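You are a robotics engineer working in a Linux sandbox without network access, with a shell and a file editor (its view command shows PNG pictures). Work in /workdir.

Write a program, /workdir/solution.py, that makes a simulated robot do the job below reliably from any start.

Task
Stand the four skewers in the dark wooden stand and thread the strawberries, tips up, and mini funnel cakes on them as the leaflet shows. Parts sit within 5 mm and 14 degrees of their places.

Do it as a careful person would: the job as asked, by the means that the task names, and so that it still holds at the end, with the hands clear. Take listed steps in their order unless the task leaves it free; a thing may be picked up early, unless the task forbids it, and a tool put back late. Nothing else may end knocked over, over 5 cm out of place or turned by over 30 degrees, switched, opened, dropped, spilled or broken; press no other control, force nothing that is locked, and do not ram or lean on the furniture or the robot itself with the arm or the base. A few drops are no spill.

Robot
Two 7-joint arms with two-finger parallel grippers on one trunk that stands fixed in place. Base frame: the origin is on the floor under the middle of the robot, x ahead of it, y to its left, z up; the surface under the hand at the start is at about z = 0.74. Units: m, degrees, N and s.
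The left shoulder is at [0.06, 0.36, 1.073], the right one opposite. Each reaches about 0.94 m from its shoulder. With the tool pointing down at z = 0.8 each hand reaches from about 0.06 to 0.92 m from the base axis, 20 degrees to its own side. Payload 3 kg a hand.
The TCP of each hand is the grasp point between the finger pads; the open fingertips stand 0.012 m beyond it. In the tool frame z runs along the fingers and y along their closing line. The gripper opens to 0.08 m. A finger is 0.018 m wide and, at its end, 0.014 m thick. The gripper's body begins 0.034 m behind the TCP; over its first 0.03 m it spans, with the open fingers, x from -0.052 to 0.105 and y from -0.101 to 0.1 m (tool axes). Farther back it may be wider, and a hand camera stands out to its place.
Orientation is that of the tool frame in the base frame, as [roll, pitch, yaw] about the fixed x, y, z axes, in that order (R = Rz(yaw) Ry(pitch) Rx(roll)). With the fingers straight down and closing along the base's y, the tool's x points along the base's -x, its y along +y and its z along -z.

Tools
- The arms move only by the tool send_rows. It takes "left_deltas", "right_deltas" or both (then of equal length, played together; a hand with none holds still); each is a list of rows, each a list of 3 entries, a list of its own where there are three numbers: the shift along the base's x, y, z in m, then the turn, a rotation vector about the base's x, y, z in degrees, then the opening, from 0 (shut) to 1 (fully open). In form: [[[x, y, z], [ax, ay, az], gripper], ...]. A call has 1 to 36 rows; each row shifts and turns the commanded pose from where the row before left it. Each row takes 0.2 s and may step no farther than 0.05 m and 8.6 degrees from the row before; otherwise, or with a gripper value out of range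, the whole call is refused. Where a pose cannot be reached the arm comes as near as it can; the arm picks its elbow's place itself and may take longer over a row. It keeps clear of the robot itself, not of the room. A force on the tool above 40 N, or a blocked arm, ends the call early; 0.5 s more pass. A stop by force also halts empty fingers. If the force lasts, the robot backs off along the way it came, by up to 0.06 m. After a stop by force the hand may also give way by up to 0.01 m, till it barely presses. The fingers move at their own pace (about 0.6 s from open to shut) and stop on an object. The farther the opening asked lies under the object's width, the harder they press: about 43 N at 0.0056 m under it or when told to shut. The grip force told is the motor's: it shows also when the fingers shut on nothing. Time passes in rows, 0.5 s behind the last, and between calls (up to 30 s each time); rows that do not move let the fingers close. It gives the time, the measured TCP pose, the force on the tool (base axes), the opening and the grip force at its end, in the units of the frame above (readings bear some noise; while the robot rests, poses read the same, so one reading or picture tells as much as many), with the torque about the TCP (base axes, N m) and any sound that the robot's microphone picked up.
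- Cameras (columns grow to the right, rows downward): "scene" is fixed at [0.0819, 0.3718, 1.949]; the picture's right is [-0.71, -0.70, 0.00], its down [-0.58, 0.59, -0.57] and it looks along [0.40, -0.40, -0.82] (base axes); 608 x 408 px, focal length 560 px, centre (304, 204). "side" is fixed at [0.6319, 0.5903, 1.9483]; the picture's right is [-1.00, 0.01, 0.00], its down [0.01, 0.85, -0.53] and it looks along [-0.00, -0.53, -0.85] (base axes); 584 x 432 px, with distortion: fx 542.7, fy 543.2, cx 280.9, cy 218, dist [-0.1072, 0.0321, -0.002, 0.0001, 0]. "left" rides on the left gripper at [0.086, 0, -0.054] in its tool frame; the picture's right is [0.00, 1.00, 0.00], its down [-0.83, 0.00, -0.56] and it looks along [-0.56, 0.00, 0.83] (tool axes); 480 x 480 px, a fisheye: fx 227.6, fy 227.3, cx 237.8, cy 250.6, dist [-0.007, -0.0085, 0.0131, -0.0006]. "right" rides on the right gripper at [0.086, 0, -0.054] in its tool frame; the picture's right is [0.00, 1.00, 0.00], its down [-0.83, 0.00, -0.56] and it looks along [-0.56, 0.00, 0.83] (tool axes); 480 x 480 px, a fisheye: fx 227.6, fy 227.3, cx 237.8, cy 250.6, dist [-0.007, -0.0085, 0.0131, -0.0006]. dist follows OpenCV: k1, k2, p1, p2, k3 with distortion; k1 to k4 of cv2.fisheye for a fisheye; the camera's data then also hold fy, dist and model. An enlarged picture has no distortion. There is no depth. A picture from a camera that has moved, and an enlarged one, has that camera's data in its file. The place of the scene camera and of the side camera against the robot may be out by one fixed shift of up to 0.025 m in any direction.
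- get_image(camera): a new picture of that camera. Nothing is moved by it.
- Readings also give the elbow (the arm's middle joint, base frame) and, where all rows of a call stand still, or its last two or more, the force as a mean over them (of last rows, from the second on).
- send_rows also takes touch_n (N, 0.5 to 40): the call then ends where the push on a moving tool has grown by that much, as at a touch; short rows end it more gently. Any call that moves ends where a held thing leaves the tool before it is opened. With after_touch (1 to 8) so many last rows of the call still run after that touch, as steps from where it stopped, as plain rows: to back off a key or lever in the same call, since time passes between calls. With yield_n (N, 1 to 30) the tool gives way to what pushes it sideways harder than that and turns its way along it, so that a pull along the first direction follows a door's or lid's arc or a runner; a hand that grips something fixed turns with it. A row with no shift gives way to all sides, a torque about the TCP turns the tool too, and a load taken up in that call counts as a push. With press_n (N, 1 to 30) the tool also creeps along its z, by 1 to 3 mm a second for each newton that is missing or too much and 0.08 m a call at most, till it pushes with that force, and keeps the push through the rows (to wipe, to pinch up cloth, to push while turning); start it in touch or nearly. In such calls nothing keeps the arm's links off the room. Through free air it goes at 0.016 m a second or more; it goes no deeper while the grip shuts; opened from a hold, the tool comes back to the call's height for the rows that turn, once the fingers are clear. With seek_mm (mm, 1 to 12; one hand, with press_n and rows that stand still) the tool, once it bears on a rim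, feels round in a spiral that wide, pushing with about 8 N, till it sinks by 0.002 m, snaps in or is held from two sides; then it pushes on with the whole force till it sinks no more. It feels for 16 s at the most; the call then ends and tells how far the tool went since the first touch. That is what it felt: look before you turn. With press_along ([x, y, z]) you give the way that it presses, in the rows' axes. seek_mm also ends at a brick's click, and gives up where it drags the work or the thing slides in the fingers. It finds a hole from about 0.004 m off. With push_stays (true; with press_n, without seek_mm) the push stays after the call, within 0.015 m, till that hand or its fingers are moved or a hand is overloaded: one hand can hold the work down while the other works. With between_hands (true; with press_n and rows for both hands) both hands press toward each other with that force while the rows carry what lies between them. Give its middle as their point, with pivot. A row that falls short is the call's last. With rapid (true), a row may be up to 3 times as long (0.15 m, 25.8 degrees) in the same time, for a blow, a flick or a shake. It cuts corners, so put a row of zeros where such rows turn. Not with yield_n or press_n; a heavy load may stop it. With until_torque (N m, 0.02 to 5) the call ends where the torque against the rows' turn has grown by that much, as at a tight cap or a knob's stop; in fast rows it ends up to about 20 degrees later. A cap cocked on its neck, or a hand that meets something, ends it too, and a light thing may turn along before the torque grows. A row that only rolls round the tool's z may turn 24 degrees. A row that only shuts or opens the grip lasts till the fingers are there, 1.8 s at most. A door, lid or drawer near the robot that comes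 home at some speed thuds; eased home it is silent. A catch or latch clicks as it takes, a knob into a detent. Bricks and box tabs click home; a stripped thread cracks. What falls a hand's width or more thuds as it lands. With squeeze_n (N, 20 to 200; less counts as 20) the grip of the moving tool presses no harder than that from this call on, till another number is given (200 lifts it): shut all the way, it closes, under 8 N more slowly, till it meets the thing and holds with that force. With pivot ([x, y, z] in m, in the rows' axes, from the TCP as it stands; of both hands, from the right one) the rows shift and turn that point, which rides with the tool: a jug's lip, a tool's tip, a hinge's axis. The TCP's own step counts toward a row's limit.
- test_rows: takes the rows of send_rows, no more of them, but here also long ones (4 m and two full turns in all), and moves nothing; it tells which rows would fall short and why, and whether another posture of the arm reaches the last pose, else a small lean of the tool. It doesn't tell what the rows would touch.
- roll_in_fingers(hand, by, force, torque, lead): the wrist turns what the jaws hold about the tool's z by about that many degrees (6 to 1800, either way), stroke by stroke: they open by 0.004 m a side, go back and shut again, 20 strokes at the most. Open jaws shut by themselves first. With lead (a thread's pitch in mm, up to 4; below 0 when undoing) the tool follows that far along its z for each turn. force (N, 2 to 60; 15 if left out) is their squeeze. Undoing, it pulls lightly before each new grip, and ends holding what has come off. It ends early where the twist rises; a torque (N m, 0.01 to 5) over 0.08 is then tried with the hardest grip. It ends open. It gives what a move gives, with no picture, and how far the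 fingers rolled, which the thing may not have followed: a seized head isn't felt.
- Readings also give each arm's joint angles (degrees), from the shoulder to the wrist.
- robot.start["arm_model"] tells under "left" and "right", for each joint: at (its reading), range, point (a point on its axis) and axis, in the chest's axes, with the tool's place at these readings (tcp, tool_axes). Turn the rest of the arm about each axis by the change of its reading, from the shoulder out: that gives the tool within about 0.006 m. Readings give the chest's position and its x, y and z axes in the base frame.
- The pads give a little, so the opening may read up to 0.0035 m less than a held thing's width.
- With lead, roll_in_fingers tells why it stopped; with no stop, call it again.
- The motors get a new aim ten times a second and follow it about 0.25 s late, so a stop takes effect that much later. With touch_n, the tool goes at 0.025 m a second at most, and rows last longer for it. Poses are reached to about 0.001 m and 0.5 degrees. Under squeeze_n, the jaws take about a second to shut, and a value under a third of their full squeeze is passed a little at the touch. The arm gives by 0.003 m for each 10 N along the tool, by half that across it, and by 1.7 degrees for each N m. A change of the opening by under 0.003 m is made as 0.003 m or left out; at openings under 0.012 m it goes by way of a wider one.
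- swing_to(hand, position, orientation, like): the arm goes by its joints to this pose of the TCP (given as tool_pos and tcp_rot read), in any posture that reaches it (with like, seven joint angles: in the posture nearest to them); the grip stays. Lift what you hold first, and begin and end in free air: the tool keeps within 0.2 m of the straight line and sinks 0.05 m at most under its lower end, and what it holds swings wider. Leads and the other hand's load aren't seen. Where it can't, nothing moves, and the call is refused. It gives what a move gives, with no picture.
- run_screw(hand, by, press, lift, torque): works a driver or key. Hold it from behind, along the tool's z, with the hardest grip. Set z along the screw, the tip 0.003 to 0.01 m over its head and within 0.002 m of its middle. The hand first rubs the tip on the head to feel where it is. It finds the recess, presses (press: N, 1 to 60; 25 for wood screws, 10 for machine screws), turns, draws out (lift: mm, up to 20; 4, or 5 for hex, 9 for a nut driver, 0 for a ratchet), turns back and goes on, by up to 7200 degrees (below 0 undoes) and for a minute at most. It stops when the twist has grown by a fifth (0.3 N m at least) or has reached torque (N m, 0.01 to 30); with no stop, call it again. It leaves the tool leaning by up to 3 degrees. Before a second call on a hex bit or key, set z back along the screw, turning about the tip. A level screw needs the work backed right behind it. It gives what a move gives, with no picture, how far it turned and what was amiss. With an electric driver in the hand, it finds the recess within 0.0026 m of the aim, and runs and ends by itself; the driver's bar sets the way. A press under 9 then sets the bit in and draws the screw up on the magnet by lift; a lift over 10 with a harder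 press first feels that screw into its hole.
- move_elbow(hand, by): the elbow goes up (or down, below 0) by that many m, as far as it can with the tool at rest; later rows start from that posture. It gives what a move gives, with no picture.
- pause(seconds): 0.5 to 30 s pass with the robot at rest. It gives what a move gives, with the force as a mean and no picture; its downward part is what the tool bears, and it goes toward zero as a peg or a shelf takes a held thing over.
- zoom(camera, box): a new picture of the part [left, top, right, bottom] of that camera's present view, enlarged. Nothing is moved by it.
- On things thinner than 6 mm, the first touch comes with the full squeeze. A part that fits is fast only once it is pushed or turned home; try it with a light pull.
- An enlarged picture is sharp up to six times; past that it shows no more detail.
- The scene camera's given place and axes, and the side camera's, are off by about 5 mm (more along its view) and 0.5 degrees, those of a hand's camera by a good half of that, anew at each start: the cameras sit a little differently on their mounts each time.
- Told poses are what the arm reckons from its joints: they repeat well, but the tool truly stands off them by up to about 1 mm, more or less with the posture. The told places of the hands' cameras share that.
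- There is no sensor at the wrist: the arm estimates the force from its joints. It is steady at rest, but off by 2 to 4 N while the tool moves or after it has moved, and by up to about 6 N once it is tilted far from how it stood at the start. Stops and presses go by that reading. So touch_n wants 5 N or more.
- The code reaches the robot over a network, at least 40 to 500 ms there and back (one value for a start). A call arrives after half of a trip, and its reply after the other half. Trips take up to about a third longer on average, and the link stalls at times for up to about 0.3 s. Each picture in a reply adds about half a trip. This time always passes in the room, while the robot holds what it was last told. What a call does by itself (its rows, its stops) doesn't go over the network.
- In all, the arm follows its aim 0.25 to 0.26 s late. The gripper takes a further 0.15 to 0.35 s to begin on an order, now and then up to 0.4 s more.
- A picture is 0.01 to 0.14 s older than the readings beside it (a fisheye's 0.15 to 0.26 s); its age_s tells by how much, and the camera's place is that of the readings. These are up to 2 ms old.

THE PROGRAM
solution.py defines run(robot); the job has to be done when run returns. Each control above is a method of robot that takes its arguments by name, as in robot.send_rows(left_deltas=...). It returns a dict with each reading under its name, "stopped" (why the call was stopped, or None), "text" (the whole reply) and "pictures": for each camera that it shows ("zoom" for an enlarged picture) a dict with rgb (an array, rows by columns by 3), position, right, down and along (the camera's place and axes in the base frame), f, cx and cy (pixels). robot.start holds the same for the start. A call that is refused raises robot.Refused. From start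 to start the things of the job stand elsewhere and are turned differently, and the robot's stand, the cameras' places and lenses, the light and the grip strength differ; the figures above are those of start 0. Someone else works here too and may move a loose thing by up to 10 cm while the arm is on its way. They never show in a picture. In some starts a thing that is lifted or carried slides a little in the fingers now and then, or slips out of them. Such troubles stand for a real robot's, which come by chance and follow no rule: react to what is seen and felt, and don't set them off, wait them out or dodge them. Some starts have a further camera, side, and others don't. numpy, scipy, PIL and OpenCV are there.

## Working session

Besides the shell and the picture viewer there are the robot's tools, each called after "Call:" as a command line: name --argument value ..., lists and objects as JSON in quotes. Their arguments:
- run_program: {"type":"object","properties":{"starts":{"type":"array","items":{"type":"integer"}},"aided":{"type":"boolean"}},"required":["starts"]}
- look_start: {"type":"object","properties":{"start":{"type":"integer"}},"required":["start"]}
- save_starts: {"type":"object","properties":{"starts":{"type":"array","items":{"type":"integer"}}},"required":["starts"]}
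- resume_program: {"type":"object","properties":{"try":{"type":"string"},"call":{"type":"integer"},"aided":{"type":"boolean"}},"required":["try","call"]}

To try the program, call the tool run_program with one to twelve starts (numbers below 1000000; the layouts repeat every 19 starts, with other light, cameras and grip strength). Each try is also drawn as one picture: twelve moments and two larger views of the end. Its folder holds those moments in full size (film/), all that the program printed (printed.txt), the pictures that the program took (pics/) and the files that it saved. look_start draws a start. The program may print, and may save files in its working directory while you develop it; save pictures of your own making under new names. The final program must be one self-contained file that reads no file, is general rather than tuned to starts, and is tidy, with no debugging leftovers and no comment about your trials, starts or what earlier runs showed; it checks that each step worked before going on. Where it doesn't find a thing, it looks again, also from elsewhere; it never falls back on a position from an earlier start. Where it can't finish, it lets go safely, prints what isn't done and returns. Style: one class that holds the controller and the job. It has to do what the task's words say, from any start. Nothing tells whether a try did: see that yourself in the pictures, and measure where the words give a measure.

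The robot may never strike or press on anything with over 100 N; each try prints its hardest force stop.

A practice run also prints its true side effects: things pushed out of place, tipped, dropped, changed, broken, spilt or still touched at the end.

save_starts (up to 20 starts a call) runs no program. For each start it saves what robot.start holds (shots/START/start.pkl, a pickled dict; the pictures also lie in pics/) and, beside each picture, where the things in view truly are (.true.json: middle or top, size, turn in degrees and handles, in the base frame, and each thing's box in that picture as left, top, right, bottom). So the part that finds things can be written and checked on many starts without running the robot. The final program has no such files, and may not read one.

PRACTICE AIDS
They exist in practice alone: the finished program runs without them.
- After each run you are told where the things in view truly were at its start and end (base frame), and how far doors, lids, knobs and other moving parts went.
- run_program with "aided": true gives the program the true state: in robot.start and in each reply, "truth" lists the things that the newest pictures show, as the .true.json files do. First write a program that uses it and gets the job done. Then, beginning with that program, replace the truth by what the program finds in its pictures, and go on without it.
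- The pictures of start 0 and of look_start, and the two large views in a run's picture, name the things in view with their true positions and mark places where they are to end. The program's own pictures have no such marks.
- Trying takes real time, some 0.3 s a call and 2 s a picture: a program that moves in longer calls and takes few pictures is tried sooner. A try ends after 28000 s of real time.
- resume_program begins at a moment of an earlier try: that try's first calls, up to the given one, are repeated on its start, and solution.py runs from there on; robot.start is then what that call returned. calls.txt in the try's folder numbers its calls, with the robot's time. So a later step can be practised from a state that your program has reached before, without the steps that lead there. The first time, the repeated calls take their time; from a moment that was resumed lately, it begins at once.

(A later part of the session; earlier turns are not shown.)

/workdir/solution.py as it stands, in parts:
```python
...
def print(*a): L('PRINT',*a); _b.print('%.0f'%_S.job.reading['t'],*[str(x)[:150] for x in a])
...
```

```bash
                    cost = arm_cost(hand, place, axes) + 0.03 * abs(pitch) + 0.7 * k + 2 * abs(axes[2, 1])
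                    options.append(Record(hand=hand, place=place, axes=axes, cost=cost, slanted=True,
                                          key=(pitch, height), held=into_tool(thing, place, axes)))
        return ranked(options, widened, OPEN_WIDTH[thing.kind])

    def seat(self, held, index):
        """Where a held part's lower end is when it is let go at a hole of the stand."""
        if held.kind == "skewer":
            return self.holes[index] - FOOT * UP
        tip = along(self.stacks[index][0], LENGTH["skewer"])
        return tip - UP * (0.028 - held.at @ held.axis)

    def seatings(self, hand, held, index, widened):
        """The free ways to bring a held part to its place in the stand, cheapest first."""
        options = []
        for yaw in range(0, 360, 10):
            axes = tool_axes(yaw, pitch_of(held))
            place = self.seat(held, index) - axes @ held.at
            cost = arm_cost(hand, place, axes, 70 if held.kind == "skewer" else 33)
            options.append(Record(place=place, axes=axes, cost=cost, slanted=False))
        return ranked(options, widened, OPEN_WIDTH[held.kind])

    def free_spots(self, hand, index, without=()):
        """Roomy level spots that this hand reaches, and also a hand that reaches the given hole."""
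        heights = self.heights(without)
        places = np.dstack([GRID, heights])

        def distance(free):
            return cv2.distanceTransform(np.uint8(free), cv2.DIST_L2, 3) * CELL

        level = distance(np.abs(heights - BOARD) < MM) + distance(np.abs(heights - TABLE) < MM)
        room = np.minimum(distance(heights < BOARD + MM), distance(heights < STAND + 0.005) - 0.05)
        second = max(self.hands, key=lambda h: spare_reach(h, self.holes[index] + 0.2 * UP))
        spare = np.minimum(*(spare_reach(h, places) for h in (hand, second)))
        score = np.minimum(room, 0.07) + np.minimum(spare, 0.05) - 0.03 * (heights < BOARD - MM)
        score *= (level > 0.028) & (room > 0.025) & (spare > 0.025) & (outside(self.board, GRID) < 0.06)
        return [(places[cells(place)], 30 * (0.12 - value)) for place, value in peaks(score, 0.005, 0.04)[:8]]

    def settings(self, hand, held, spots, widened, attitude=None):
        """The free ways to set a held part down, upright or else in the given pitch of the tool, cheapest first."""
        upright = pitch_of(held)
        pitches = [p for p in (upright, *range(-50, 51, 5)) if p * upright >= 0 and 0 <= abs(upright) - abs(p) <= 31]
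        options = []
        for pitch in pitches if attitude is None else [attitude]:
            for yaw in range(0, 360, 15):
                axes = tool_axes(yaw, pitch)
                thing = out_of_tool(held, np.zeros(3), axes)
                lowest = min(solid[:, 2].min() for solid in bodies(thing))
                for spot, cost in spots:
                    place = spot - np.r_[middle(thing)[:2], lowest - 0.0015]
                    if attitude is None:
                        cost += 0.15 * abs(upright - pitch)
                    else:
                        cost += 0.03 * angle(thing.axis * [1, 1, 0], (hand.shoulder - spot) * [1, 1, 0])
                    options.append(Record(place=place, axes=axes, cost=cost + arm_cost(hand, place, axes),
                                          slanted=True))
        return ranked(options, widened, OPEN_WIDTH[held.kind])

    def plan(self, thing, index):
        """The best grasp of a part and where it goes: into the stand, upright to a free spot, or lying to one."""
        widened = self.widened([thing])
        at_hole = self.widened([thing, *self.stacks[index]])
        best = {}
        for hand in self.hands:
            for grasp in self.grasps(hand, thing, widened):
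                best.setdefault((hand.name, grasp.key), grasp)
        grasps = sorted(best.values(), key=lambda g: g.cost)
        for goal in ("stand", "upright", "lying")[:1 if thing.kind == "skewer" else 3]:
            plans = []
            spots = {h.name: self.free_spots(h, index, [thing]) for h in self.hands if goal != "stand"}
            for grasp in grasps:
                if plans and grasp.cost > plans[0].grasp.cost + 2:
                    break
                hand = grasp.hand
                if goal == "stand":
                    ends = self.seatings(hand, grasp.held, index, at_hole)
                else:
                    attitude = np.degrees(np.arctan2(grasp.axes[2, 0], -grasp.axes[2, 2]))
                    ends = self.settings(hand, grasp.held, spots[hand.name], widened,
                                         attitude if goal == "lying" else None)
                plans += [Record(grasp=grasp, goal=goal, end=end) for end in ends[:1]]
            if plans:
                return min(plans, key=lambda p: p.grasp.cost + p.end.cost)
        raise Trouble(f"there is no free way to take the {thing.kind}")

    # ----- Handling -----

    def grip(self, hand, kind):
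        """Shut the fingers on a skewer, or close in on soft food until they just bear on it."""
        if kind == "skewer":
            self.set_width(hand, 0.0, 0.0, squeeze_n=200)
            if not 0.0005 < self.reading[hand.name + "_grip_width"] < 0.008:
                raise Trouble("the fingers did not get the skewer")
            return
        width, step, narrowest = FEEL[kind]
        while width > narrowest:
            force = self.set_width(hand, width + 0.004, width, width, squeeze_n=20)
            if SOFT_GRIP - 0.5 < force < SOFT_GRIP + 0.5:
                force = np.mean([force] + [self.set_width(hand, width) for _ in range(2)])
            if force > SOFT_GRIP:
                return
            width = min(width, self.reading[hand.name + "_grip_width"] + 0.0001) - step
        raise Trouble(f"the fingers did not find the {kind}")

    def pick(self, thing, grasp):
        """Take a part, with a last look just above it."""
        hand, kind = grasp.hand, thing.kind
        back = -grasp.axes[:, 2] * 0.04
        hand.width = OPEN_WIDTH[kind] if kind != "skewer" else 0.05
        self.travel(hand, grasp.place + back, grasp.axes)
        view = self.look(hand, [thing.at, along(thing, LENGTH[kind])], 0.035)
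        seen = fit(thing, [view], (4, 3, 2, 1.5, 1), shift=[3, 3, 0.1], lean=0.3, girth=0.01)
        if seen.match < 0.35 or np.linalg.norm(seen.at - thing.at) > 0.004:
            raise Trouble(f"the {kind} has moved")
        place = along(seen, grasp.key[1])
        lag = hand.aim[0] - view.tcp
        hand.width = OPEN_WIDTH[kind]
        self.move(hand, [(place + lag + back, grasp.axes)])
        if self.move(hand, [(place + lag, grasp.axes)], 0.004, touch_n=6):
            raise Trouble(f"the hand touched something on its way to the {kind}")
        self.grip(hand, kind)
        self.loose = [other for other in self.loose if other is not thing]
        hand.held = into_tool(seen, *self.pose(hand))
        hand.held.at[1] = hand.held.axis[1] = 0
        _, held = self.see_held(hand, shift=[2, 2, 0.3] if kind != "skewer" else 1.0, lean=2, girth=0.01)
        if held.match < 0.3:
            raise Trouble(f"the {kind} is not seen between the fingers")
        hand.held = held
        self.shift(hand, UP * (0.04 if kind == "skewer" else 0.03), 0.01)

    def let_go(self, hand, slanted=False):
        """Open the fingers and draw the hand away."""
        width = OPEN_WIDTH[hand.held.kind] if hand.held else max(hand.width, 0.03)
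        self.set_width(hand, width, width, width)
        hand.held = None
        self.shift(hand, -0.03 * hand.aim[1][:, 2] * slanted + UP * (0.02 if slanted else 0.05))

    def set_down(self, hand, end):
        """Put the held food on a free spot; returns the part as it should lie there."""
        self.travel(hand, end.place + 0.03 * UP, end.axes)
        self.shift(hand, hand.aim[0] - self.pose(hand)[0] - 0.03 * UP, 0.004, touch_n=6)
        thing = out_of_tool(hand.held, *self.pose(hand))
        self.loose.append(thing)
        self.let_go(hand, slanted=True)
        return thing

    def stand_skewer(self, hand, index, end):
        """Put the held skewer's foot into a hole of the stand."""
        self.travel(hand, end.place + UP * (FOOT + 0.02), end.axes)
        view, held = self.see_held(hand, [self.holes[index]], shift=3, lean=3, girth=0.001)
        hole = fit(part("hole", self.holes[index]), [view], (5, 3, 2, 1, 1), shift=[5, 5, 0.02], lean=0.02, girth=0.1)
        if held.match < 0.3 or hole.match < 0.3:
            raise Trouble("the skewer and its hole are not seen clearly")
        hand.held = held
        skewer = out_of_tool(held, view.tcp, view.tool)
        above = hand.aim[0] + hole.at + 0.004 * UP - skewer.at
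        for miss in np.array([(0, 0), (1, 0), (-1, 0), (0, 1), (0, -1), (1, 1), (-1, -1), (1, -1), (-1, 1)]) * 0.0017:
            self.move(hand, [(above + np.r_[miss, 0], hand.aim[1])], 0.01)
            start = self.pose(hand)[0][2]
            self.shift(hand, -UP * (FOOT + 0.007), 0.003, touch_n=6)
            if start - self.pose(hand)[0][2] > FOOT - 0.002:
                break
            self.shift(hand, UP * (above[2] - hand.aim[0][2]), 0.01)
        else:
            raise Trouble("the skewer did not go into its hole")
        self.holes[index] = hole.at + np.r_[miss, 0]
        self.stacks[index].append(part("skewer", self.holes[index] - FOOT * UP))
        self.let_go(hand)

    def thread(self, hand, index, end):
        """Lower the held food over a skewer's tip and let it slide home."""
        skewer, kind = self.stacks[index][0], hand.held.kind
        tip = along(skewer, LENGTH["skewer"])
        self.travel(hand, end.place + UP * (tip[2] + 0.042 - self.seat(hand.held, index)[2]), end.axes)
        view, held = self.see_held(hand, [tip], shift=2, lean=3, girth=0.001)
        if held.match < 0.3:
            raise Trouble(f"the {kind} is not seen between the fingers")
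        hand.held = held
        piece = out_of_tool(held, view.tcp, view.tool)
        hide(view.free, view, bodies(piece)[0], 6)
        seen = fit(skewer, [view], (4, 3, 2, 1, 1), shift=[2, 2, 0.1], lean=0.05, girth=0.001,
                   shape=[[(100, 3)] + SHAPE["skewer"][0][1:]])
        if seen.match > 0.3:
            tip = along(seen, LENGTH["skewer"])
        self.shift(hand, tip + 0.004 * UP - along(piece, 0.004), 0.01)
        self.shift(hand, UP * (end.place[2] - self.pose(hand)[0][2]), 0.003, touch_n=6)
        self.see_held(hand, shift=2, lean=3, girth=0.001)
        below = self.stacks[index][-1]
        base = along(below, COLLAR_TOP if below is skewer else LENGTH[below.kind])
        self.stacks[index].append(part(kind, base, UP, held.girth))
        self.let_go(hand)

    def choose(self, kind, index):
        """The loose part of a kind that suits this hole best."""
        things = [thing for thing in self.loose if thing.kind == kind]
        if not things:
            raise Trouble(f"no loose {kind} was found")
        over = self.holes[index] + 0.2 * UP

        def cost(thing):
            able = [spare_reach(hand, middle(thing)) > 0.015 for hand in self.hands]
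            direct = any(can and spare_reach(hand, over) > 0.015 for hand, can in zip(self.hands, able))
            return np.linalg.norm(thing.at - over) - direct + 0.5 * able[0] * direct
        return min(things, key=cost)

    def bring(self, kind, index):
        """Get a part of this kind to a hole of the stand, by way of free spots where one grasp won't do."""
        thing = self.choose(kind, index)
        for _ in range(5):
            self.measure(thing)
            plan = self.plan(thing, index)
            hand = plan.grasp.hand
            self.pick(thing, plan.grasp)
            if plan.goal == "stand":
                return (self.stand_skewer if kind == "skewer" else self.thread)(hand, index, plan.end)
            thing = self.set_down(hand, plan.end)
        raise Trouble(f"the {kind} could not be made ready")

    def recover(self):
        for hand in self.hands:
            if hand.aim[0][2] < 0.95:
                self.let_go(hand)
        self.survey()

    def run(self):
        self.survey()
        for kinds in (("skewer",) * 4,) + LAYERS:
            for index, kind in enumerate(kinds):
                for _ in range(2):
                    try:
                        self.bring(kind, index)
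                        break
                    except Trouble as trouble:
                        print(f"{kind} for skewer {index + 1}: {trouble}")
                        self.recover()
                else:
                    return
        for hand in self.hands:
            self.travel(hand, hand.rest)


def run(robot):
    SkewerJob(robot).run()
E
cat > dev/hook.py <<'E'


# ===== development logging =====
import time as _time, pickle as _pickle, traceback as _tb, builtins as _b
np.set_printoptions(precision=1,suppress=True,linewidth=200)
_LOG=open('log.txt','w'); _S=Record(job=None,n=0,keep=[],tag='',truth=None,t0=_time.time())
def L(*a): _b.print('%6.1f'%(_S.job.reading['t'] if _S.job else 0),*a,file=_LOG,flush=True)
def print(*a): L('PRINT',*a); _b.print('%.0f'%_S.job.reading['t'],*[str(x)[:150] for x in a])
def _d(t):
    if t is None: return 'None'
    return f"{t.kind}{t.at*1000} ax{np.degrees(t.axis)} g{t.girth:.3f} m{t.match:.2f}"
def _true(t):
    T=[x for x in _S.truth or [] if t.kind in x['name']]
    if not T: return ''
    x=min(T,key=lambda x:np.linalg.norm(x['centre']-middle(t))); return f" err{(middle(t)-x['centre'])*1000} tilt {x['tilt']}"
class _Robot:
    def __init__(s,r): s.r=r; s.start=r.start; s.Refused=r.Refused
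    def __getattr__(s,n):
        f=getattr(s.r,n)
        def g(**k):
            o=f(**k)
            if o.get('truth'): _S.truth=o['truth']
            x=[l for l in o['text'].split('\n') if l and not l.startswith(('t:','left_','right_','chest','right joints','left joints','stopped'))] if n!='zoom' else []
            if o.get('stopped') or x: L('   !',n,o.get('stopped'),x)
            return o
        return g
_mv=make_view
def make_view(picture,*a):
    v=_mv(picture,*a); _S.n+=1; v.id=_S.n
    _S.keep.append(dict(id=v.id,tag=_S.tag,args=[np.array(x) for x in a],truth=_S.truth,pic={k:(cv2.imencode('.jpg',x,[1,95,cv2.IMWRITE_JPEG_SAMPLING_FACTOR,cv2.IMWRITE_JPEG_SAMPLING_FACTOR_444])[1] if k=='rgb' else x) for k,x in picture.items()},fits=[]))
    v.rec=_S.keep[-1]; return v
_fit=fit
def fit(guess,views,*a,**k):
    r=_fit(guess,views,*a,**k)
    if not (a and a[0][0]==7):
        for v in views: v.rec['fits'].append((dict(vars(guess)),dict(vars(r)),a,k,[w.id for w in views]))
        L('    fit',[v.id for v in views],_d(r),'moved',(middle(r)-middle(guess))*1000,_true(r))
    return r
def _wrap(name,after=None,before=None):
    f=getattr(SkewerJob,name)
    def g(s,*a,**k):
        old=_S.tag
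        if before: _S.tag=name; L(name,before(s,*a,**k))
        r=f(s,*a,**k); _S.tag=old
        if after: L('  '+name,after(s,r,*a,**k))
        return r
    setattr(SkewerJob,name,g)
def _p(h,o): l,y,_=lean_and_yaw(h,o.place,o.axes); return f"{o.place*1000} yaw {y:.0f} lean {l[:2]} c{o.cost:.1f}"
_wrap('survey',lambda s,r,*a:f"{[(t.kind[0],*np.round(t.at[:2]*1000).astype(int).tolist()) for t in s.loose]} holes {s.holes.mean(0)*1000} {[h.offset*1000 for h in s.hands]}",lambda s,*a:'')
_wrap('bring',None,lambda s,*a:f"========== {a} real {_time.time()-_S.t0:.0f}")
_wrap('measure',None,lambda s,t:_d(t))
_wrap('plan',lambda s,r,*a:f"{r.grasp.hand.name} {r.grasp.key} {_p(r.grasp.hand,r.grasp)} -> {r.goal} {_p(r.grasp.hand,r.end)}")
_wrap('see_held',lambda s,r,h,*a,**k:f"{_d(r[1])} d{(middle(r[1])-middle(h.held))*1000} gf {s.reading[h.name+'_grip_force']} w {s.reading[h.name+'_grip_width']}")
for _n in ('pick','set_down','stand_skewer','thread','let_go','recover'): _wrap(_n,None,lambda s,*a,**k:'')
_sw=SkewerJob.set_width; _W=[]
def _set_width(s,h,*w,**k):
    r=_sw(s,h,*w,**k); _W.append('%.1f/%.1f:%.1f'%(w[-1]*1000,s.reading[h.name+'_grip_width']*1000,r)); return r
SkewerJob.set_width=_set_width
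_wrap('grip',lambda s,r,*a:f"{len(_W)} "+' '.join(_W[-9:]),lambda s,h,k:(_W.clear(),s.pose(h)[0]*1000,s.reading[h.name+'_force'])[1:])
def run(robot):
    try:
        _S.job=SkewerJob(_Robot(robot)); _S.job.run()
    except BaseException: L(_tb.format_exc()); _b.print(_tb.format_exc()[-500:])
    L('end real',_time.time()-_S.t0)
    _pickle.dump(_S.keep,open('views.pkl','wb'))
E
cat > mk.sh <<'E'
#!/bin/bash
cd /workdir; cat src/*.py > solution.py; [ "$1" = final ] || cat dev/hook.py $1 >> solution.py; python3 -m py_compile solution.py
E
chmod +x mk.sh; ./mk.sh
cat > dev/t5.py <<'E'
# offline planner test with true poses
from hx import *
exec(compile(open('/workdir/src/c_job.py').read(),'c_job','exec'))
for s in map(int,sys.argv[1:]):
    d=DS(s); V=d.views('sur_'); st=pickle.load(open('/workdir/shots/0/start.pkl','rb'))
    j=SkewerJob(Record(start=st)); j.board=find_board(V); j.holes=find_holes(V,j.board); j.take_stock(V)
    for k,t in enumerate(d.T):
        kind=[n for n in LENGTH if n in t['name']][0]
        th=min((x for x in j.loose if x.kind==kind),key=lambda x:np.linalg.norm(x.at[:2]-t['centre'][:2]))
        if kind!='skewer': vars(th).update(vars(j.best_fit(th,d.views(f"{t['name'][-4:]}{k}_"))))
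    for kinds in (("skewer",)*4,)+LAYERS:
        for i,kind in enumerate(kinds):
            th=j.choose(kind,i)
            for n in range(4):
                t0=time.time(); p=j.plan(th,i); h=p.grasp.hand
                f=lambda o:'yaw %4.0f tilt %2.0f c%.1f'%(lean_and_yaw(h,o.place,o.axes)[1],angle(o.axes[:,2],-UP),o.cost)
                if p.grasp.cost+p.end.cost>2.5 or p.goal!='stand': print(s,kind,i,th.at,'%3.0f'%angle(th.axis,UP),h.name,p.grasp.key,f(p.grasp),p.goal,p.end.place,f(p.end),'%.1fs'%(time.time()-t0))
                if p.goal=='stand': break
                q=out_of_tool(p.grasp.held,p.end.place,p.end.axes)
                if p.goal=='upright': q=part(kind,np.r_[middle(q)[:2],j.ground[cells(middle(q))]])
                vars(th).update(vars(q))
            j.loose=[x for x in j.loose if x is not th]; b=j.stacks[i]
            j.stacks[i].append(part(kind,j.holes[i]-FOOT*UP if not b else along(b[-1],COLLAR_TOP if len(b)==1 else LENGTH[b[-1].kind])))
E
cd dev; python3 t5.py 19 22 27 33
```

```text
19 berry 2 [0.84 0.08 0.75]   0 left (-20, 0.016) yaw    0 tilt 20 c2.3 upright [0.58 0.06 0.77] yaw  -75 tilt 20 c0.3 3.2s
19 berry 3 [0.64 0.25 0.75]   0 right (-20, 0.016) yaw   45 tilt 20 c2.3 stand [ 0.74 -0.29  0.87] yaw   60 tilt 20 c0.3 0.6s
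22 berry 3 [0.59 0.43 0.76] 108 left (120, 0.0138) yaw  -96 tilt 12 c3.8 lying [0.53 0.2  0.77] yaw  -15 tilt 12 c0.3 1.6s
22 berry 3 [0.55 0.19 0.77] 108 left (75, 0.0138) yaw  -15 tilt 33 c2.8 upright [ 0.53 -0.22  0.77] yaw -150 tilt 50 c4.5 4.3s
27 berry 3 [ 0.47 -0.01  0.76] 107 right (-60, 0.0138) yaw  171 tilt 47 c2.9 upright [ 0.53 -0.43  0.77] yaw   30 tilt 30 c5.0 3.8s
27 berry 3 [0.79 0.03 0.75]   0 right (-20, 0.016) yaw    2 tilt 20 c2.2 stand [ 0.69 -0.34  0.87] yaw   60 tilt 20 c0.3 0.5s
33 berry 0 [0.6  0.43 0.76] 105 left (115, 0.0138) yaw  -86 tilt 10 c3.6 lying [0.57 0.37 0.77] yaw   -0 tilt 10 c0.2 1.6s
33 berry 0 [0.58 0.37 0.77] 105 left (75, 0.0138) yaw    0 tilt 30 c2.7 upright [0.53 0.35 0.77] yaw  -60 tilt 50 c4.5 1.8s
```

Call:
run_program --starts '[0,3,2,8]' --aided true

```text
start 0: the program ran to its end; ended at 125 s after 79 calls; force stops 0; side effects: none; picture: runs/010_start0/film.png
truly, at the start (base frame, m): bamboo skewer middle [0.6, -0.075, 0.818], turned -90.0 degrees; cored strawberry middle [0.533, 0.02, 0.763], turned -136.0 degrees; mini funnel cake middle [0.516, -0.332, 0.748], turned -105.0 degrees; cored strawberry middle [0.621, 0.041, 0.769], turned 99.0 degrees; bamboo skewer middle [0.6, -0.145, 0.818], turned -90.0 degrees; mini funnel cake middle [0.588, -0.445, 0.76], turned -175.0 degrees; cored strawberry middle [0.64, 0.246, 0.769], turned -172.0 degrees; mini funnel cake middle [0.652, -0.533, 0.76], turned -157.0 degrees; bamboo skewer middle [0.6, -0.215, 0.818], turned -90.0 degrees; mini funnel cake middle [0.666, -0.423, 0.76], turned 102.0 degrees; cored strawberry middle [0.842, 0.081, 0.769], turned 72.0 degrees; mini funnel cake middle [0.843, -0.496, 0.76], turned -36.0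 degrees; bamboo skewer middle [0.6, -0.285, 0.818], turned -90.0 degrees; cored strawberry middle [0.683, 0.046, 0.769], turned -7.0 degrees; mini funnel cake middle [0.737, -0.597, 0.76], turned -48.0 degrees; cored strawberry middle [0.767, 0.141, 0.769], turned -138.0 degrees
truly, at the end (base frame, m): bamboo skewer middle [0.6, -0.075, 0.818], turned -90.0 degrees; cored strawberry middle [0.533, 0.02, 0.763], turned -136.0 degrees; mini funnel cake middle [0.516, -0.332, 0.748], turned -105.0 degrees; cored strawberry middle [0.621, 0.041, 0.769], turned 99.0 degrees; bamboo skewer middle [0.74, -0.066, 0.828], turned -88.0 degrees; mini funnel cake middle [0.588, -0.445, 0.76], turned -175.0 degrees; cored strawberry middle [0.64, 0.246, 0.769], turned -172.0 degrees; mini funnel cake middle [0.652, -0.533, 0.76], turned -157.0 degrees; bamboo skewer middle [0.74, -0.142, 0.828], turned -115.0 degrees; mini funnel cake middle [0.666, -0.423, 0.76], turned 102.0 degrees; cored strawberry middle [0.842, 0.081, 0.769], turned 72.0 degrees; mini funnel cake middle [0.843, -0.496, 0.76], turned -36.0 degrees; bamboo skewer middle [0.74, -0.218, 0.828], turned -85.0 degrees; cored strawberry middle [0.683, 0.046, 0.769], turned -7.0 degrees; mini funnel cake middle [0.737, -0.597, 0.76], turned -48.0 degrees; cored strawberry middle [0.767, 0.141, 0.769], turned -138.0 degrees
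121 skewer for skewer 3: the right arm stopped: it fell short
* (0.02 if slanted else 0.05))
    ~~~~~~~~~~^^^^^^^^^^^^^^^^^^^^^^^^^^^^^^^^^^^^^^^^^^^^^^^^^^^^^^^^^^^^^^^^^^^^^^^^^^^^^^
  File "solution.py", line 547, in shift
    return self.move(hand, [(hand.aim[0] + by, hand.aim[1])], step, **options)
           ~~~~~~~~~^^^^^^^^^^^^^^^^^^^^^^^^^^^^^^^^^^^^^^^^^^^^^^^^^^^^^^^^^^
  File "solution.py", line 542, in move
    raise Trouble(f"the {hand.name} arm stopped: {stopped or 'it fell short'}")
<run_path>.Trouble: the right arm stopped: it fell short

start 3: the program ran to its end; ended at 1040 s after 688 calls; force stops 0; side effects: skewer berry broken; picture: runs/010_start3/film.png
truly, at the start (base frame, m): bamboo skewer middle [0.55, 0.075, 0.818], turned -90.0 degrees; cored strawberry middle [0.592, 0.445, 0.756], turned -7.0 degrees; mini funnel cake middle [0.472, -0.238, 0.748], turned 162.0 degrees; cored strawberry middle [0.558, 0.166, 0.769], turned -137.0 degrees; bamboo skewer middle [0.55, 0.005, 0.818], turned -90.0 degrees; mini funnel cake middle [0.573, -0.35, 0.76], turned -94.0 degrees; cored strawberry middle [0.582, 0.29, 0.769], turned 159.0 degrees; mini funnel cake middle [0.592, -0.487, 0.748], turned -79.0 degrees; bamboo skewer middle [0.55, -0.065, 0.818], turned -90.0 degrees; mini funnel cake middle [0.608, -0.246, 0.76], turned 80.0 degrees; cored strawberry middle [0.733, 0.371, 0.769], turned 167.0 degrees; mini funnel cake middle [0.78, -0.38, 0.76], turned 33.0 degrees; bamboo skewer middle [0.55, -0.135, 0.818], turned -90.0 degrees; cored strawberry middle [0.652, 0.308, 0.769], turned 33.0 degrees; mini funnel cake middle [0.78, -0.273, 0.76], turned -48.0 degrees; cored strawberry middle [0.659,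 0.38, 0.769], turned 17.0 degrees
truly, at the end (base frame, m): bamboo skewer middle [0.69, 0.084, 0.828], turned -65.0 degrees; cored strawberry middle [0.69, 0.085, 0.865], turned -18.0 degrees; mini funnel cake middle [0.691, 0.084, 0.84], turned -87.0 degrees; cored strawberry middle [0.689, -0.143, 0.815], turned -166.0 degrees; bamboo skewer middle [0.69, 0.008, 0.828], turned -101.0 degrees; mini funnel cake middle [0.689, -0.143, 0.84], turned -80.0 degrees; cored strawberry middle [0.689, 0.007, 0.831], turned 142.0 degrees; mini funnel cake middle [0.689, -0.067, 0.89], turned -95.0 degrees; bamboo skewer middle [0.69, -0.067, 0.828], turned -70.0 degrees; mini funnel cake middle [0.689, 0.008, 0.806], turned 104.0 degrees; cored strawberry middle [0.691, -0.066, 0.831], turned 135.0 degrees; mini funnel cake middle [0.689, 0.007, 0.856], turned 98.0 degrees; bamboo skewer middle [0.69, -0.144, 0.828], turned -75.0 degrees; cored strawberry middle [0.691, 0.083, 0.815], turned 82.0 degrees; mini funnel cake middle [0.692, -0.067, 0.806], turned 19.0 degrees; cored strawberry middle [0.69, -0.068, 0.865], turned -21.0 degrees
72 skewer for skewer 2: the left arm stopped: stopped in row 12 (left hand): the force on the tool changed by as much as was asked; the commanded pose no
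156 skewer for skewer 3: the left arm stopped: stopped in row 12 (left hand): the force on the tool changed by as much as was asked; the commanded pose no
237 skewer for skewer 4: the right arm stopped: stopped in row 12 (right hand): the force on the tool changed by as much as was asked; the commanded pose 
449 berry for skewer 4: the berry is not seen between the fingers
669 berry for skewer 3: the berry is not seen between the fingers
998 berry for skewer 4: no loose berry was found
1019 berry for skewer 4: no loose berry was found

start 2: the program ran to its end; ended at 347 s after 241 calls; force stops 0; side effects: none; picture: runs/010_start2/film.png
truly, at the start (base frame, m): bamboo skewer middle [0.55, 0.025, 0.818], turned -90.0 degrees; cored strawberry middle [0.485, 0.178, 0.763], turned 59.0 degrees; mini funnel cake middle [0.463, -0.22, 0.748], turned 159.0 degrees; cored strawberry middle [0.477, 0.082, 0.757], turned -48.0 degrees; bamboo skewer middle [0.55, -0.045, 0.818], turned -90.0 degrees; mini funnel cake middle [0.602, -0.373, 0.76], turned -23.0 degrees; cored strawberry middle [0.603, 0.366, 0.763], turned -56.0 degrees; mini funnel cake middle [0.609, -0.522, 0.756], turned 65.0 degrees; bamboo skewer middle [0.55, -0.115, 0.818], turned -90.0 degrees; mini funnel cake middle [0.72, -0.308, 0.76], turned -100.0 degrees; cored strawberry middle [0.767, 0.326, 0.769], turned -56.0 degrees; mini funnel cake middle [0.774, -0.43, 0.76], turned -64.0 degrees; bamboo skewer middle [0.55, -0.185, 0.818], turned -90.0 degrees; cored strawberry middle [0.624, 0.217, 0.769], turned 155.0 degrees; mini funnel cake middle [0.708, -0.52, 0.757], turned 67.0 degrees; cored strawberry middle [0.7, 0.169, 0.769], turned -17.0 degrees
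truly, at the end (base frame, m): bamboo skewer middle [0.69, 0.034, 0.828], turned -104.0 degrees; cored strawberry middle [0.485, 0.178, 0.763], turned 59.0 degrees; mini funnel cake middle [0.689, -0.118, 0.806], turned -128.0 degrees; cored strawberry middle [0.478, 0.082, 0.757], turned -47.0 degrees; bamboo skewer middle [0.69, -0.042, 0.828], turned -70.0 degrees; mini funnel cake middle [0.602, -0.373, 0.76], turned -23.0 degrees; cored strawberry middle [0.603, 0.366, 0.763], turned -57.0 degrees; mini funnel cake middle [0.609, -0.522, 0.756], turned 65.0 degrees; bamboo skewer middle [0.69, -0.118, 0.828], turned -104.0 degrees; mini funnel cake middle [0.689, -0.044, 0.806], turned -78.0 degrees; cored strawberry middle [0.767, 0.326, 0.769], turned -56.0 degrees; mini funnel cake middle [0.774, -0.43, 0.76], turned -64.0 degrees; bamboo skewer middle [0.69, -0.194, 0.828], turned -76.0 degrees; cored strawberry middle [0.624, 0.217, 0.769], turned 155.0 degrees; mini funnel cake middle [0.708, -0.52, 0.757], turned 67.0 degrees; cored strawberry middle [0.691, 0.034, 0.815], turned -26.0 degrees
265 berry for skewer 4: the right arm stopped: it fell short
322 berry for skewer 4: the berry is not seen between the fingers

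start 8: the program ran to its end; ended at 403 s after 273 calls; force stops 0; side effects: skewer berry broken; picture: runs/010_start8/film.png
truly, at the start (base frame, m): bamboo skewer middle [0.55, -0.125, 0.818], turned -90.0 degrees; cored strawberry middle [0.604, 0.079, 0.769], turned 176.0 degrees; mini funnel cake middle [0.507, -0.441, 0.76], turned -32.0 degrees; cored strawberry middle [0.457, -0.011, 0.756], turned -100.0 degrees; bamboo skewer middle [0.55, -0.195, 0.818], turned -90.0 degrees; mini funnel cake middle [0.556, -0.516, 0.76], turned -90.0 degrees; cored strawberry middle [0.601, 0.181, 0.769], turned 134.0 degrees; mini funnel cake middle [0.582, -0.675, 0.755], turned 55.0 degrees; bamboo skewer middle [0.55, -0.265, 0.818], turned -90.0 degrees; mini funnel cake middle [0.684, -0.512, 0.76], turned 126.0 degrees; cored strawberry middle [0.629, 0.024, 0.769], turned 170.0 degrees; mini funnel cake middle [0.788, -0.54, 0.76], turned 31.0 degrees; bamboo skewer middle [0.55, -0.335, 0.818], turned -90.0 degrees; cored strawberry middle [0.79, 0.029, 0.769], turned -150.0 degrees; mini funnel cake middle [0.724, -0.622, 0.76], turned 163.0 degrees; cored strawberry middle [0.69, 0.087, 0.769], turned 50.0 degrees
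truly, at the end (base frame, m): bamboo skewer middle [0.69, -0.116, 0.828], turned -113.0 degrees; cored strawberry middle [0.604, 0.079, 0.769], turned 176.0 degrees; mini funnel cake middle [0.691, -0.193, 0.806], turned -47.0 degrees; cored strawberry middle [0.455, -0.014, 0.756], turned -104.0 degrees; bamboo skewer middle [0.69, -0.192, 0.828], turned -69.0 degrees; mini funnel cake middle [0.556, -0.516, 0.76], turned -90.0 degrees; cored strawberry middle [0.601, 0.181, 0.769], turned 134.0 degrees; mini funnel cake middle [0.582, -0.675, 0.755], turned 55.0 degrees; bamboo skewer middle [0.69, -0.268, 0.828], turned -72.0 degrees; mini funnel cake middle [0.69, -0.267, 0.806], turned 148.0 degrees; cored strawberry middle [0.69, -0.115, 0.815], turned 151.0 degrees; mini funnel cake middle [0.788, -0.54, 0.76], turned 31.0 degrees; bamboo skewer middle [0.69, -0.344, 0.828], turned -76.0 degrees; cored strawberry middle [0.79, 0.029, 0.769], turned -150.0 degrees; mini funnel cake middle [0.724, -0.622, 0.76], turned 163.0 degrees; cored strawberry middle [0.69, 0.087, 0.769], turned 50.0 degrees
308 berry for skewer 4: the fingers did not find the berry
376 berry for skewer 4: the fingers did not find the berry
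```

```bash
cd /workdir/runs; grep -v "^ *[0-9.]* *fit" 010_start0/log.txt | cut -c1-330 | tail -42 | head -26; echo; grep -B7 -A1 "PRINT" 010_start2/log.txt | cut -c1-420;  echo; grep -B7 "PRINT" 010_start8/log.txt | cut -c1-300
```

```text
    ~~~~~~~~~~^^^^^^^^^^^^^
  File "solution.py", line 1049, in g
    r=f(s,*a,**k); _S.tag=old
  File "solution.py", line 977, in bring
    return (self.stand_skewer if kind == "skewer" else self.thread)(hand, index, plan.end)
           ~~~~~~~~~~~~~~~~~~~~~~~~~~~~~~~~~~~~~~~~~~~~~~~~~~~~~~~~^^^^^^^^^^^^^^^^^^^^^^^
  File "solution.py", line 1049, in g
    r=f(s,*a,**k); _S.tag=old
  File "solution.py", line 920, in stand_skewer
    self.move(hand, [(above + np.r_[miss, 0], hand.aim[1])], 0.01)
    ~~~~~~~~~^^^^^^^^^^^^^^^^^^^^^^^^^^^^^^^^^^^^^^^^^^^^^^^^^^^^^
  File "solution.py", line 542, in move
    raise Trouble(f"the {hand.name} arm stopped: {stopped or 'it fell short'}")
<run_path>.Trouble: the right arm stopped: it fell short

During handling of the above exception, another exception occurred:

Traceback (most recent call last):
  File "solution.py", line 1067, in run
    _S.job=SkewerJob(_Robot(robot)); _S.job.run()
                                     ~~~~~~~~~~^^
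  File "solution.py", line 997, in run
    self.recover()
    ~~~~~~~~~~~~^^
  File "solution.py", line 1049, in g
    r=f(s,*a,**k); _S.tag=old

 253.8   see_held cake[ 0.7  1.  14.4] ax[  0.1  -0.5 -57.3] g1.001 m0.53 d[0.4 0.6 0.3] gf 1.7 w 0.051
 253.8     fit [62] skewer[ 689.5 -118.1  762. ] ax[ 0.  -0.  57.3] g1.000 m0.70 moved [ 0.4 -0.9  0. ]  err[-0.5 -0.1  0. ] tilt 0
 259.4     fit [63] cake[ 689.7 -117.6  851.9] ax[ 0.1 -0.1 57.3] g1.001 m0.51 moved [ 0.2  0.3 -0.1]  err[ 0.7  2.4 -0.1] tilt 0
 259.4   see_held cake[ 0.4  0.9 14.5] ax[  0.1  -0.5 -57.3] g1.001 m0.51 d[-0.3 -0.1  0.1] gf 1.2 w 0.051
 259.4 let_go 
 262.4 bring ========== ('berry', 3) real 305
 262.4 measure berry[480.  82. 740.] ax[ 0.   0.  57.3] g1.000 m0.00
 265.2 PRINT berry for skewer 4: the right arm stopped: it fell short
 265.2 recover 
--
 292.5   plan right (0, 0.0138) [480.3  82.4 753.8] yaw 178 lean [-0. -0.] c1.1 -> stand [ 689.6 -194.   866. ] yaw 60 lean [-0.  0.] c0.0
 292.5 pick 
 304.2     fit [73] berry[477.7  82.3 740. ] ax[ 0.   0.  57.3] g0.975 m0.63 moved [-2.6 -0.   0. ]  err[0.7 0.3 0. ] tilt 0
 308.2 grip (array([477.2,  82.7, 754.8]), [1.1, -0.9, 0.8])
 321.7   grip 9 38.8/38.1:0.1 37.9/37.6:0.4 37.4/36.7:0.1 36.5/36.5:0.0 36.1/36.1:0.1 35.8/36.3:0.6 35.4/35.4:1.5 35.4/35.4:1.1 35.4/35.4:2.3
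 321.7     fit [74] berry[477.5  82.8 739.8] ax[-0.1 -0.1 57.3] g0.975 m0.24 moved [-0.4  0.5 -0. ]  err[-0.5  0.7 -0.2] tilt 0
 321.7   see_held berry[-0.2 -0.5 14.9] ax[  0.2   0.1 -57.3] g0.975 m0.24 d[-0.5 -0.5 -0. ] gf 2.3 w 0.0354
 321.7 PRINT berry for skewer 4: the berry is not seen between the fingers
 321.7 recover 

 255.2 bring ========== ('berry', 3) real 286
 255.2 measure berry[460. -10. 740.] ax[ 0.   0.  57.3] g1.000 m0.00
 260.7     fit [64, 65, 66] berry[474.5 -13.3 762.4] ax[-53.5   9.3 -18.1] g0.987 m0.79 moved [-0.1 -0.1  0.3]  err[1.6 0.5 1. ] tilt 105
 260.7   plan right (-60, 0.0138) [461.6 -11.1 758. ] yaw 170 lean [ -8.3 -47.7] c2.7 -> upright [ 530.5 -628.4  773.5] yaw 15 lean [  7.8 -29. ] c4.9
 260.7 pick 
 271.5     fit [67] berry[473.  -14.2 762.4] ax[-53.5   9.3 -18.1] g0.987 m0.58 moved [-1.5 -0.9  0. ]  err[ 0.1 -0.4  1. ] tilt 105
 275.6 grip (array([459.9, -12.3, 757.9]), [0.0, 3.0, 0.8])
 308.0 PRINT berry for skewer 4: the fingers did not find the berry
--
 334.4 bring ========== ('berry', 3) real 345
 334.4 measure berry[458. -10. 740.] ax[ 0.   0.  57.3] g1.000 m0.00
 340.9     fit [74, 75, 76] berry[472.3 -17.3 763.7] ax[-51.4  14.9 -20.3] g0.981 m0.50 moved [-0.7 -0.7  1. ]  err[ 1.  -1.9  1.6] tilt 105
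 340.9   plan left (110, 0.0138) [459.9 -13.7 758.8] yaw -16 lean [-0.2 -0.8] c3.4 -> lying [534.6 124.5 770.5] yaw -30 lean [-0.4 -0.7] c0.1
 340.9 pick 
 349.1     fit [77] berry[471.5 -17.3 763.7] ax[-51.4  14.9 -20.3] g0.981 m0.48 moved [-0.8 -0.  -0. ]  err[ 0.2 -1.9  1.6] tilt 105
 353.2 grip (array([458.6, -14.4, 758.7]), [-0.2, -0.6, 0.9])
 376.1 PRINT berry for skewer 4: the fingers did not find the berry
```

```bash
cd /workdir/runs; grep -h "  grip" 010_start[238]/log.txt | grep -v " 0.0/" | cut -c1-200; grep -h "!" 010_start3/log.txt | cut -c1-400 | sort -k4 | awk 'NR%6==1' | head
```

```text
 172.0   grip 14 37.1/37.2:1.0 37.1/37.2:1.0 36.8/37.0:0.0 36.4/36.5:0.9 36.4/36.7:0.6 36.4/36.7:0.9 36.1/36.1:1.4 36.1/36.1:1.2 36.1/36.1:1.9
 210.2   grip 5 54.0/52.8:0.1 52.3/52.1:0.1 51.6/51.5:1.3 51.6/51.5:0.9 51.6/51.5:1.3
 248.4   grip 8 54.0/55.4:0.1 53.4/53.9:0.1 52.8/52.8:0.0 52.2/51.7:0.1 51.2/51.7:0.1 50.6/51.0:1.0 50.6/51.0:1.3 50.6/51.0:1.9
 321.7   grip 9 38.8/38.1:0.1 37.9/37.6:0.4 37.4/36.7:0.1 36.5/36.5:0.0 36.1/36.1:0.1 35.8/36.3:0.6 35.4/35.4:1.5 35.4/35.4:1.1 35.4/35.4:2.3
 325.3   grip 11 38.1/37.8:0.0 37.5/37.9:0.1 37.2/37.1:1.2 37.2/37.1:0.7 37.2/37.1:1.0 36.8/37.1:0.1 36.5/36.8:1.3 36.5/36.8:1.5 36.5/36.8:1.5
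 365.8   grip 5 54.0/54.1:0.1 53.4/53.0:0.0 52.5/52.0:0.1 51.5/52.0:0.1 50.9/51.5:1.8
 399.4   grip 4 54.0/53.4:0.1 52.9/52.6:0.0 52.1/51.5:0.0 51.0/51.0:1.6
 442.7   grip 10 38.4/38.1:0.1 37.9/38.1:0.1 37.5/38.1:0.0 37.1/37.1:0.5 36.8/37.1:0.0 36.4/36.6:1.3 36.4/36.5:0.5 36.4/36.5:0.8 36.1/33.4:20.2
 513.6   grip 15 36.0/35.7:0.1 35.5/35.4:0.0 35.1/35.4:0.1 34.7/34.7:0.8 34.7/34.7:0.9 34.7/34.7:0.2 34.4/34.7:0.1 34.0/34.2:0.2 33.7/33.9:2.2
 563.0   grip 10 53.3/53.8:0.0 52.7/52.6:0.1 52.1/51.7:0.1 51.2/50.9:0.3 50.4/50.9:0.1 49.8/50.2:1.4 49.8/49.8:0.1 49.8/50.2:1.3 49.2/49.6:1.6
 610.0   grip 11 37.8/37.4:0.0 37.2/37.4:0.0 36.8/36.8:0.9 36.8/36.8:0.7 36.8/36.8:0.2 36.4/37.0:0.5 36.1/36.3:0.9 36.1/36.3:1.5 36.1/36.3:1.0
 662.4   grip 18 35.7/35.5:0.2 35.2/35.5:0.2 34.9/34.7:0.8 34.9/34.7:0.6 34.9/34.7:0.1 34.5/34.7:0.1 34.1/34.1:1.2 34.1/34.1:0.9 34.1/34.1:1.6
 717.7   grip 7 38.8/39.0:0.1 38.4/38.1:0.1 37.9/38.1:0.1 37.5/37.8:0.4 37.1/37.1:1.5 37.1/37.1:1.6 37.1/37.1:1.6
 758.4   grip 5 54.0/53.8:0.1 53.3/53.0:0.0 52.5/53.0:0.2 51.9/51.8:0.1 51.3/51.4:1.7
 802.3   grip 8 38.8/39.0:0.1 38.4/38.1:0.1 37.9/38.1:0.1 37.5/37.1:0.0 36.9/37.0:0.9 36.9/37.0:0.8 36.9/37.0:0.4 36.5/36.5:1.6
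 852.0   grip 12 37.6/37.1:0.0 36.9/37.1:0.1 36.5/36.5:1.0 36.5/36.5:0.9 36.5/36.5:1.0 36.1/36.5:0.1 35.8/35.8:1.3 35.8/35.8:1.4 35.8/35.8:1.6
 898.5   grip 7 38.8/39.0:0.0 38.4/38.1:0.1 37.9/37.8:0.0 37.5/37.8:0.1 37.1/37.0:0.4 36.8/37.0:0.0 36.4/36.5:1.8
 941.4   grip 8 54.0/53.9:0.1 53.4/53.0:0.0 52.5/53.0:0.0 51.9/51.8:0.1 51.3/51.4:0.1 50.7/50.9:1.4 50.7/50.9:1.8 50.7/50.9:2.1
 982.6   grip 7 54.0/53.8:0.1 53.3/53.8:0.0 52.7/52.8:0.0 52.1/51.8:0.0 51.3/50.9:0.0 50.4/50.7:0.3 49.8/50.6:1.8
 163.3   grip 10 38.4/38.1:0.0 37.9/38.1:0.0 37.5/37.4:0.8 37.5/37.4:0.6 37.5/37.4:1.0 37.1/37.4:0.7 37.1/37.4:0.7 37.1/37.4:0.2 36.8/36.8:1.7
 204.3   grip 7 54.0/53.8:0.1 53.3/53.8:0.1 52.7/52.8:0.0 52.1/52.2:0.1 51.5/51.8:0.0 50.9/50.9:0.1 50.3/50.6:1.9
 241.2   grip 7 54.0/55.0:0.1 53.4/53.1:0.0 52.6/52.2:0.1 51.7/52.2:0.1 51.1/51.5:1.2 51.1/51.5:1.2 51.1/51.5:1.2
 669.0    ! send_rows None ['heard: thud']
```

```bash
cd /workdir; grep -B6 -m1 "PRINT" runs/010_start0/log.txt | cut -c1-250; tail -12 runs/010_start0/calls.txt | cut -c1-260; cat > dev/e8.py <<'E'
def run(robot):
    f=open('log.txt','w')
    def sw(*ws,**k):
        r=robot.send_rows(right_deltas=[[[0,0,0],[0,0,0],w/80] for w in ws],**k); return r['right_grip_width']*1000,r['right_grip_force'],r['t']
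    def series(name,fn,W):
        o=[fn(w) for w in W]; e=np.array([x[0] for x in o])-W
        print(name,'dt %.2f'%((o[-1][2]-o[0][2])/(len(W)-1)),'mean %.2f sd %.2f'%(e.mean(),e.std()),' '.join('%.1f:%.1f%s'%(w,x[0],'(%.1f)'%x[1] if x[1]>0.25 else '') for w,x in zip(W,o)),file=f,flush=True)
    W=np.arange(38.5,35.9,-0.1)
    sw(45)
    series('A',lambda w:sw(w+4,w,w,squeeze_n=20),W)
    series('Asame',lambda w:sw(w+4,w,w,squeeze_n=20),np.full(12,37.0))
    series('C',lambda w:(sw(w+4),sw(w))[1],W)
    series('D',lambda w:sw(w+3.1,w),W)
    series('E',lambda w:sw(w+8,w,w),W)
    series('B',lambda w:sw(w+4,w,w,squeeze_n=200),W)
    series('B8',lambda w:sw(w+8,w,w,squeeze_n=200),W)
    sw(45,40)
    series('F',lambda w:sw(w,w),np.arange(40,35,-0.2))
    sw(45,40)
    series('F2',lambda w:sw(w,w),np.arange(40,30,-0.7))
    sw(45,40,squeeze_n=20)
    series('F3',lambda w:sw(w,w),np.arange(40,35,-0.2))
    series('ramp',lambda w:sw(w+4,*np.linspace(w+4,w,9)),W[::2])
    series('up',lambda w:sw(w-4,w,w),W[::2])
E
cat dev/base.py dev/e8.py > solution.py
```

```text
 114.4     fit [35] skewer[ 600.3 -283.6  751.5] ax[ 0.2 -0.2 57.3] g0.986 m0.82 moved [0.4 0.2 0. ]  err[ 0.6  1.1 -0.5] tilt 0
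 114.4   see_held skewer[ -0.3  -0.  107.8] ax[  0.3  -0.  -57.3] g0.986 m0.82 d[-0.4 -0.1 -0. ] gf 42.5 w 0.0059
 116.7 stand_skewer 
 119.1     fit [36] skewer[ 734.8 -219.4  808.8] ax[ 1.   1.7 57.3] g0.986 m0.50 moved [-1.3 -2.2  1.4]  err[-1.  -1.5 18.8] tilt 0
 119.1   see_held skewer[  4.8  -0.1 106.4] ax[ -1.8  -0.  -57.3] g0.986 m0.50 d[ 2.6 -0.  -1.4] gf 42.7 w 0.0047
 119.1     fit [36] hole[ 739.6 -217.7  786. ] ax[-0.  -0.  57.3] g0.899 m0.58 moved [ 1.6 -2.2 -0. ] 
 120.9 PRINT skewer for skewer 3: the right arm stopped: it fell short
68 107.5 s send_rows
69 107.8 s zoom
70 109.6 s send_rows
71 112.6 s send_rows
72 114.4 s send_rows
73 114.6 s zoom
74 116.7 s send_rows
75 119.1 s send_rows
76 119.4 s zoom
77 120.9 s send_rows
78 123.3 s send_rows
79 124.9 s send_rows
```

Call:
run_program --starts '[3,8]' --aided true

```text
start 3: the program ran to its end; ended at 448 s after 298 calls; force stops 0; side effects: none; picture: runs/011_start3/film.png
truly, at the start (base frame, m): bamboo skewer middle [0.55, 0.075, 0.818], turned -90.0 degrees; cored strawberry middle [0.592, 0.445, 0.756], turned -7.0 degrees; mini funnel cake middle [0.472, -0.238, 0.748], turned 162.0 degrees; cored strawberry middle [0.558, 0.166, 0.769], turned -137.0 degrees; bamboo skewer middle [0.55, 0.005, 0.818], turned -90.0 degrees; mini funnel cake middle [0.573, -0.35, 0.76], turned -94.0 degrees; cored strawberry middle [0.582, 0.29, 0.769], turned 159.0 degrees; mini funnel cake middle [0.592, -0.487, 0.748], turned -79.0 degrees; bamboo skewer middle [0.55, -0.065, 0.818], turned -90.0 degrees; mini funnel cake middle [0.608, -0.246, 0.76], turned 80.0 degrees; cored strawberry middle [0.733, 0.371, 0.769], turned 167.0 degrees; mini funnel cake middle [0.78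, -0.38, 0.76], turned 33.0 degrees; bamboo skewer middle [0.55, -0.135, 0.818], turned -90.0 degrees; cored strawberry middle [0.652, 0.308, 0.769], turned 33.0 degrees; mini funnel cake middle [0.78, -0.273, 0.76], turned -48.0 degrees; cored strawberry middle [0.659, 0.38, 0.769], turned 17.0 degrees
truly, at the end (base frame, m): bamboo skewer middle [0.55, 0.075, 0.818], turned -90.0 degrees; cored strawberry middle [0.592, 0.445, 0.756], turned -7.0 degrees; mini funnel cake middle [0.472, -0.238, 0.748], turned 162.0 degrees; cored strawberry middle [0.558, 0.166, 0.769], turned -137.0 degrees; bamboo skewer middle [0.55, 0.005, 0.818], turned -90.0 degrees; mini funnel cake middle [0.573, -0.35, 0.76], turned -94.0 degrees; cored strawberry middle [0.582, 0.29, 0.769], turned 159.0 degrees; mini funnel cake middle [0.592, -0.487, 0.748], turned -79.0 degrees; bamboo skewer middle [0.55, -0.065, 0.818], turned -90.0 degrees; mini funnel cake middle [0.608, -0.246, 0.76], turned 80.0 degrees; cored strawberry middle [0.733, 0.371, 0.769], turned 167.0 degrees; mini funnel cake middle [0.78, -0.38, 0.76], turned 33.0 degrees; bamboo skewer middle [0.55, -0.135, 0.818], turned -90.0 degrees; cored strawberry middle [0.652, 0.308, 0.769], turned 33.0 degrees; mini funnel cake middle [0.78, -0.273, 0.76], turned -48.0 degrees; cored strawberry middle [0.659, 0.38, 0.769], turned 17.0 degrees

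start 8: the program ran to its end; ended at 449 s after 298 calls; force stops 0; side effects: none; picture: runs/011_start8/film.png
truly, at the start (base frame, m): bamboo skewer middle [0.55, -0.125, 0.818], turned -90.0 degrees; cored strawberry middle [0.604, 0.079, 0.769], turned 176.0 degrees; mini funnel cake middle [0.507, -0.441, 0.76], turned -32.0 degrees; cored strawberry middle [0.457, -0.011, 0.756], turned -100.0 degrees; bamboo skewer middle [0.55, -0.195, 0.818], turned -90.0 degrees; mini funnel cake middle [0.556, -0.516, 0.76], turned -90.0 degrees; cored strawberry middle [0.601, 0.181, 0.769], turned 134.0 degrees; mini funnel cake middle [0.582, -0.675, 0.755], turned 55.0 degrees; bamboo skewer middle [0.55, -0.265, 0.818], turned -90.0 degrees; mini funnel cake middle [0.684, -0.512, 0.76], turned 126.0 degrees; cored strawberry middle [0.629, 0.024, 0.769], turned 170.0 degrees; mini funnel cake middle [0.788, -0.54, 0.76], turned 31.0 degrees; bamboo skewer middle [0.55, -0.335, 0.818], turned -90.0 degrees; cored strawberry middle [0.79, 0.029, 0.769], turned -150.0 degrees; mini funnel cake middle [0.724, -0.622, 0.76], turned 163.0 degrees; cored strawberry middle [0.69, 0.087, 0.769], turned 50.0 degrees
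truly, at the end (base frame, m): bamboo skewer middle [0.55, -0.125, 0.818], turned -90.0 degrees; cored strawberry middle [0.604, 0.079, 0.769], turned 176.0 degrees; mini funnel cake middle [0.507, -0.441, 0.76], turned -32.0 degrees; cored strawberry middle [0.457, -0.011, 0.756], turned -100.0 degrees; bamboo skewer middle [0.55, -0.195, 0.818], turned -90.0 degrees; mini funnel cake middle [0.556, -0.516, 0.76], turned -90.0 degrees; cored strawberry middle [0.601, 0.181, 0.769], turned 134.0 degrees; mini funnel cake middle [0.582, -0.675, 0.755], turned 55.0 degrees; bamboo skewer middle [0.55, -0.265, 0.818], turned -90.0 degrees; mini funnel cake middle [0.684, -0.512, 0.76], turned 126.0 degrees; cored strawberry middle [0.629, 0.024, 0.769], turned 170.0 degrees; mini funnel cake middle [0.788, -0.54, 0.76], turned 31.0 degrees; bamboo skewer middle [0.55, -0.335, 0.818], turned -90.0 degrees; cored strawberry middle [0.79, 0.029, 0.769], turned -150.0 degrees; mini funnel cake middle [0.724, -0.622, 0.76], turned 163.0 degrees; cored strawberry middle [0.69, 0.087, 0.769], turned 50.0 degrees
```

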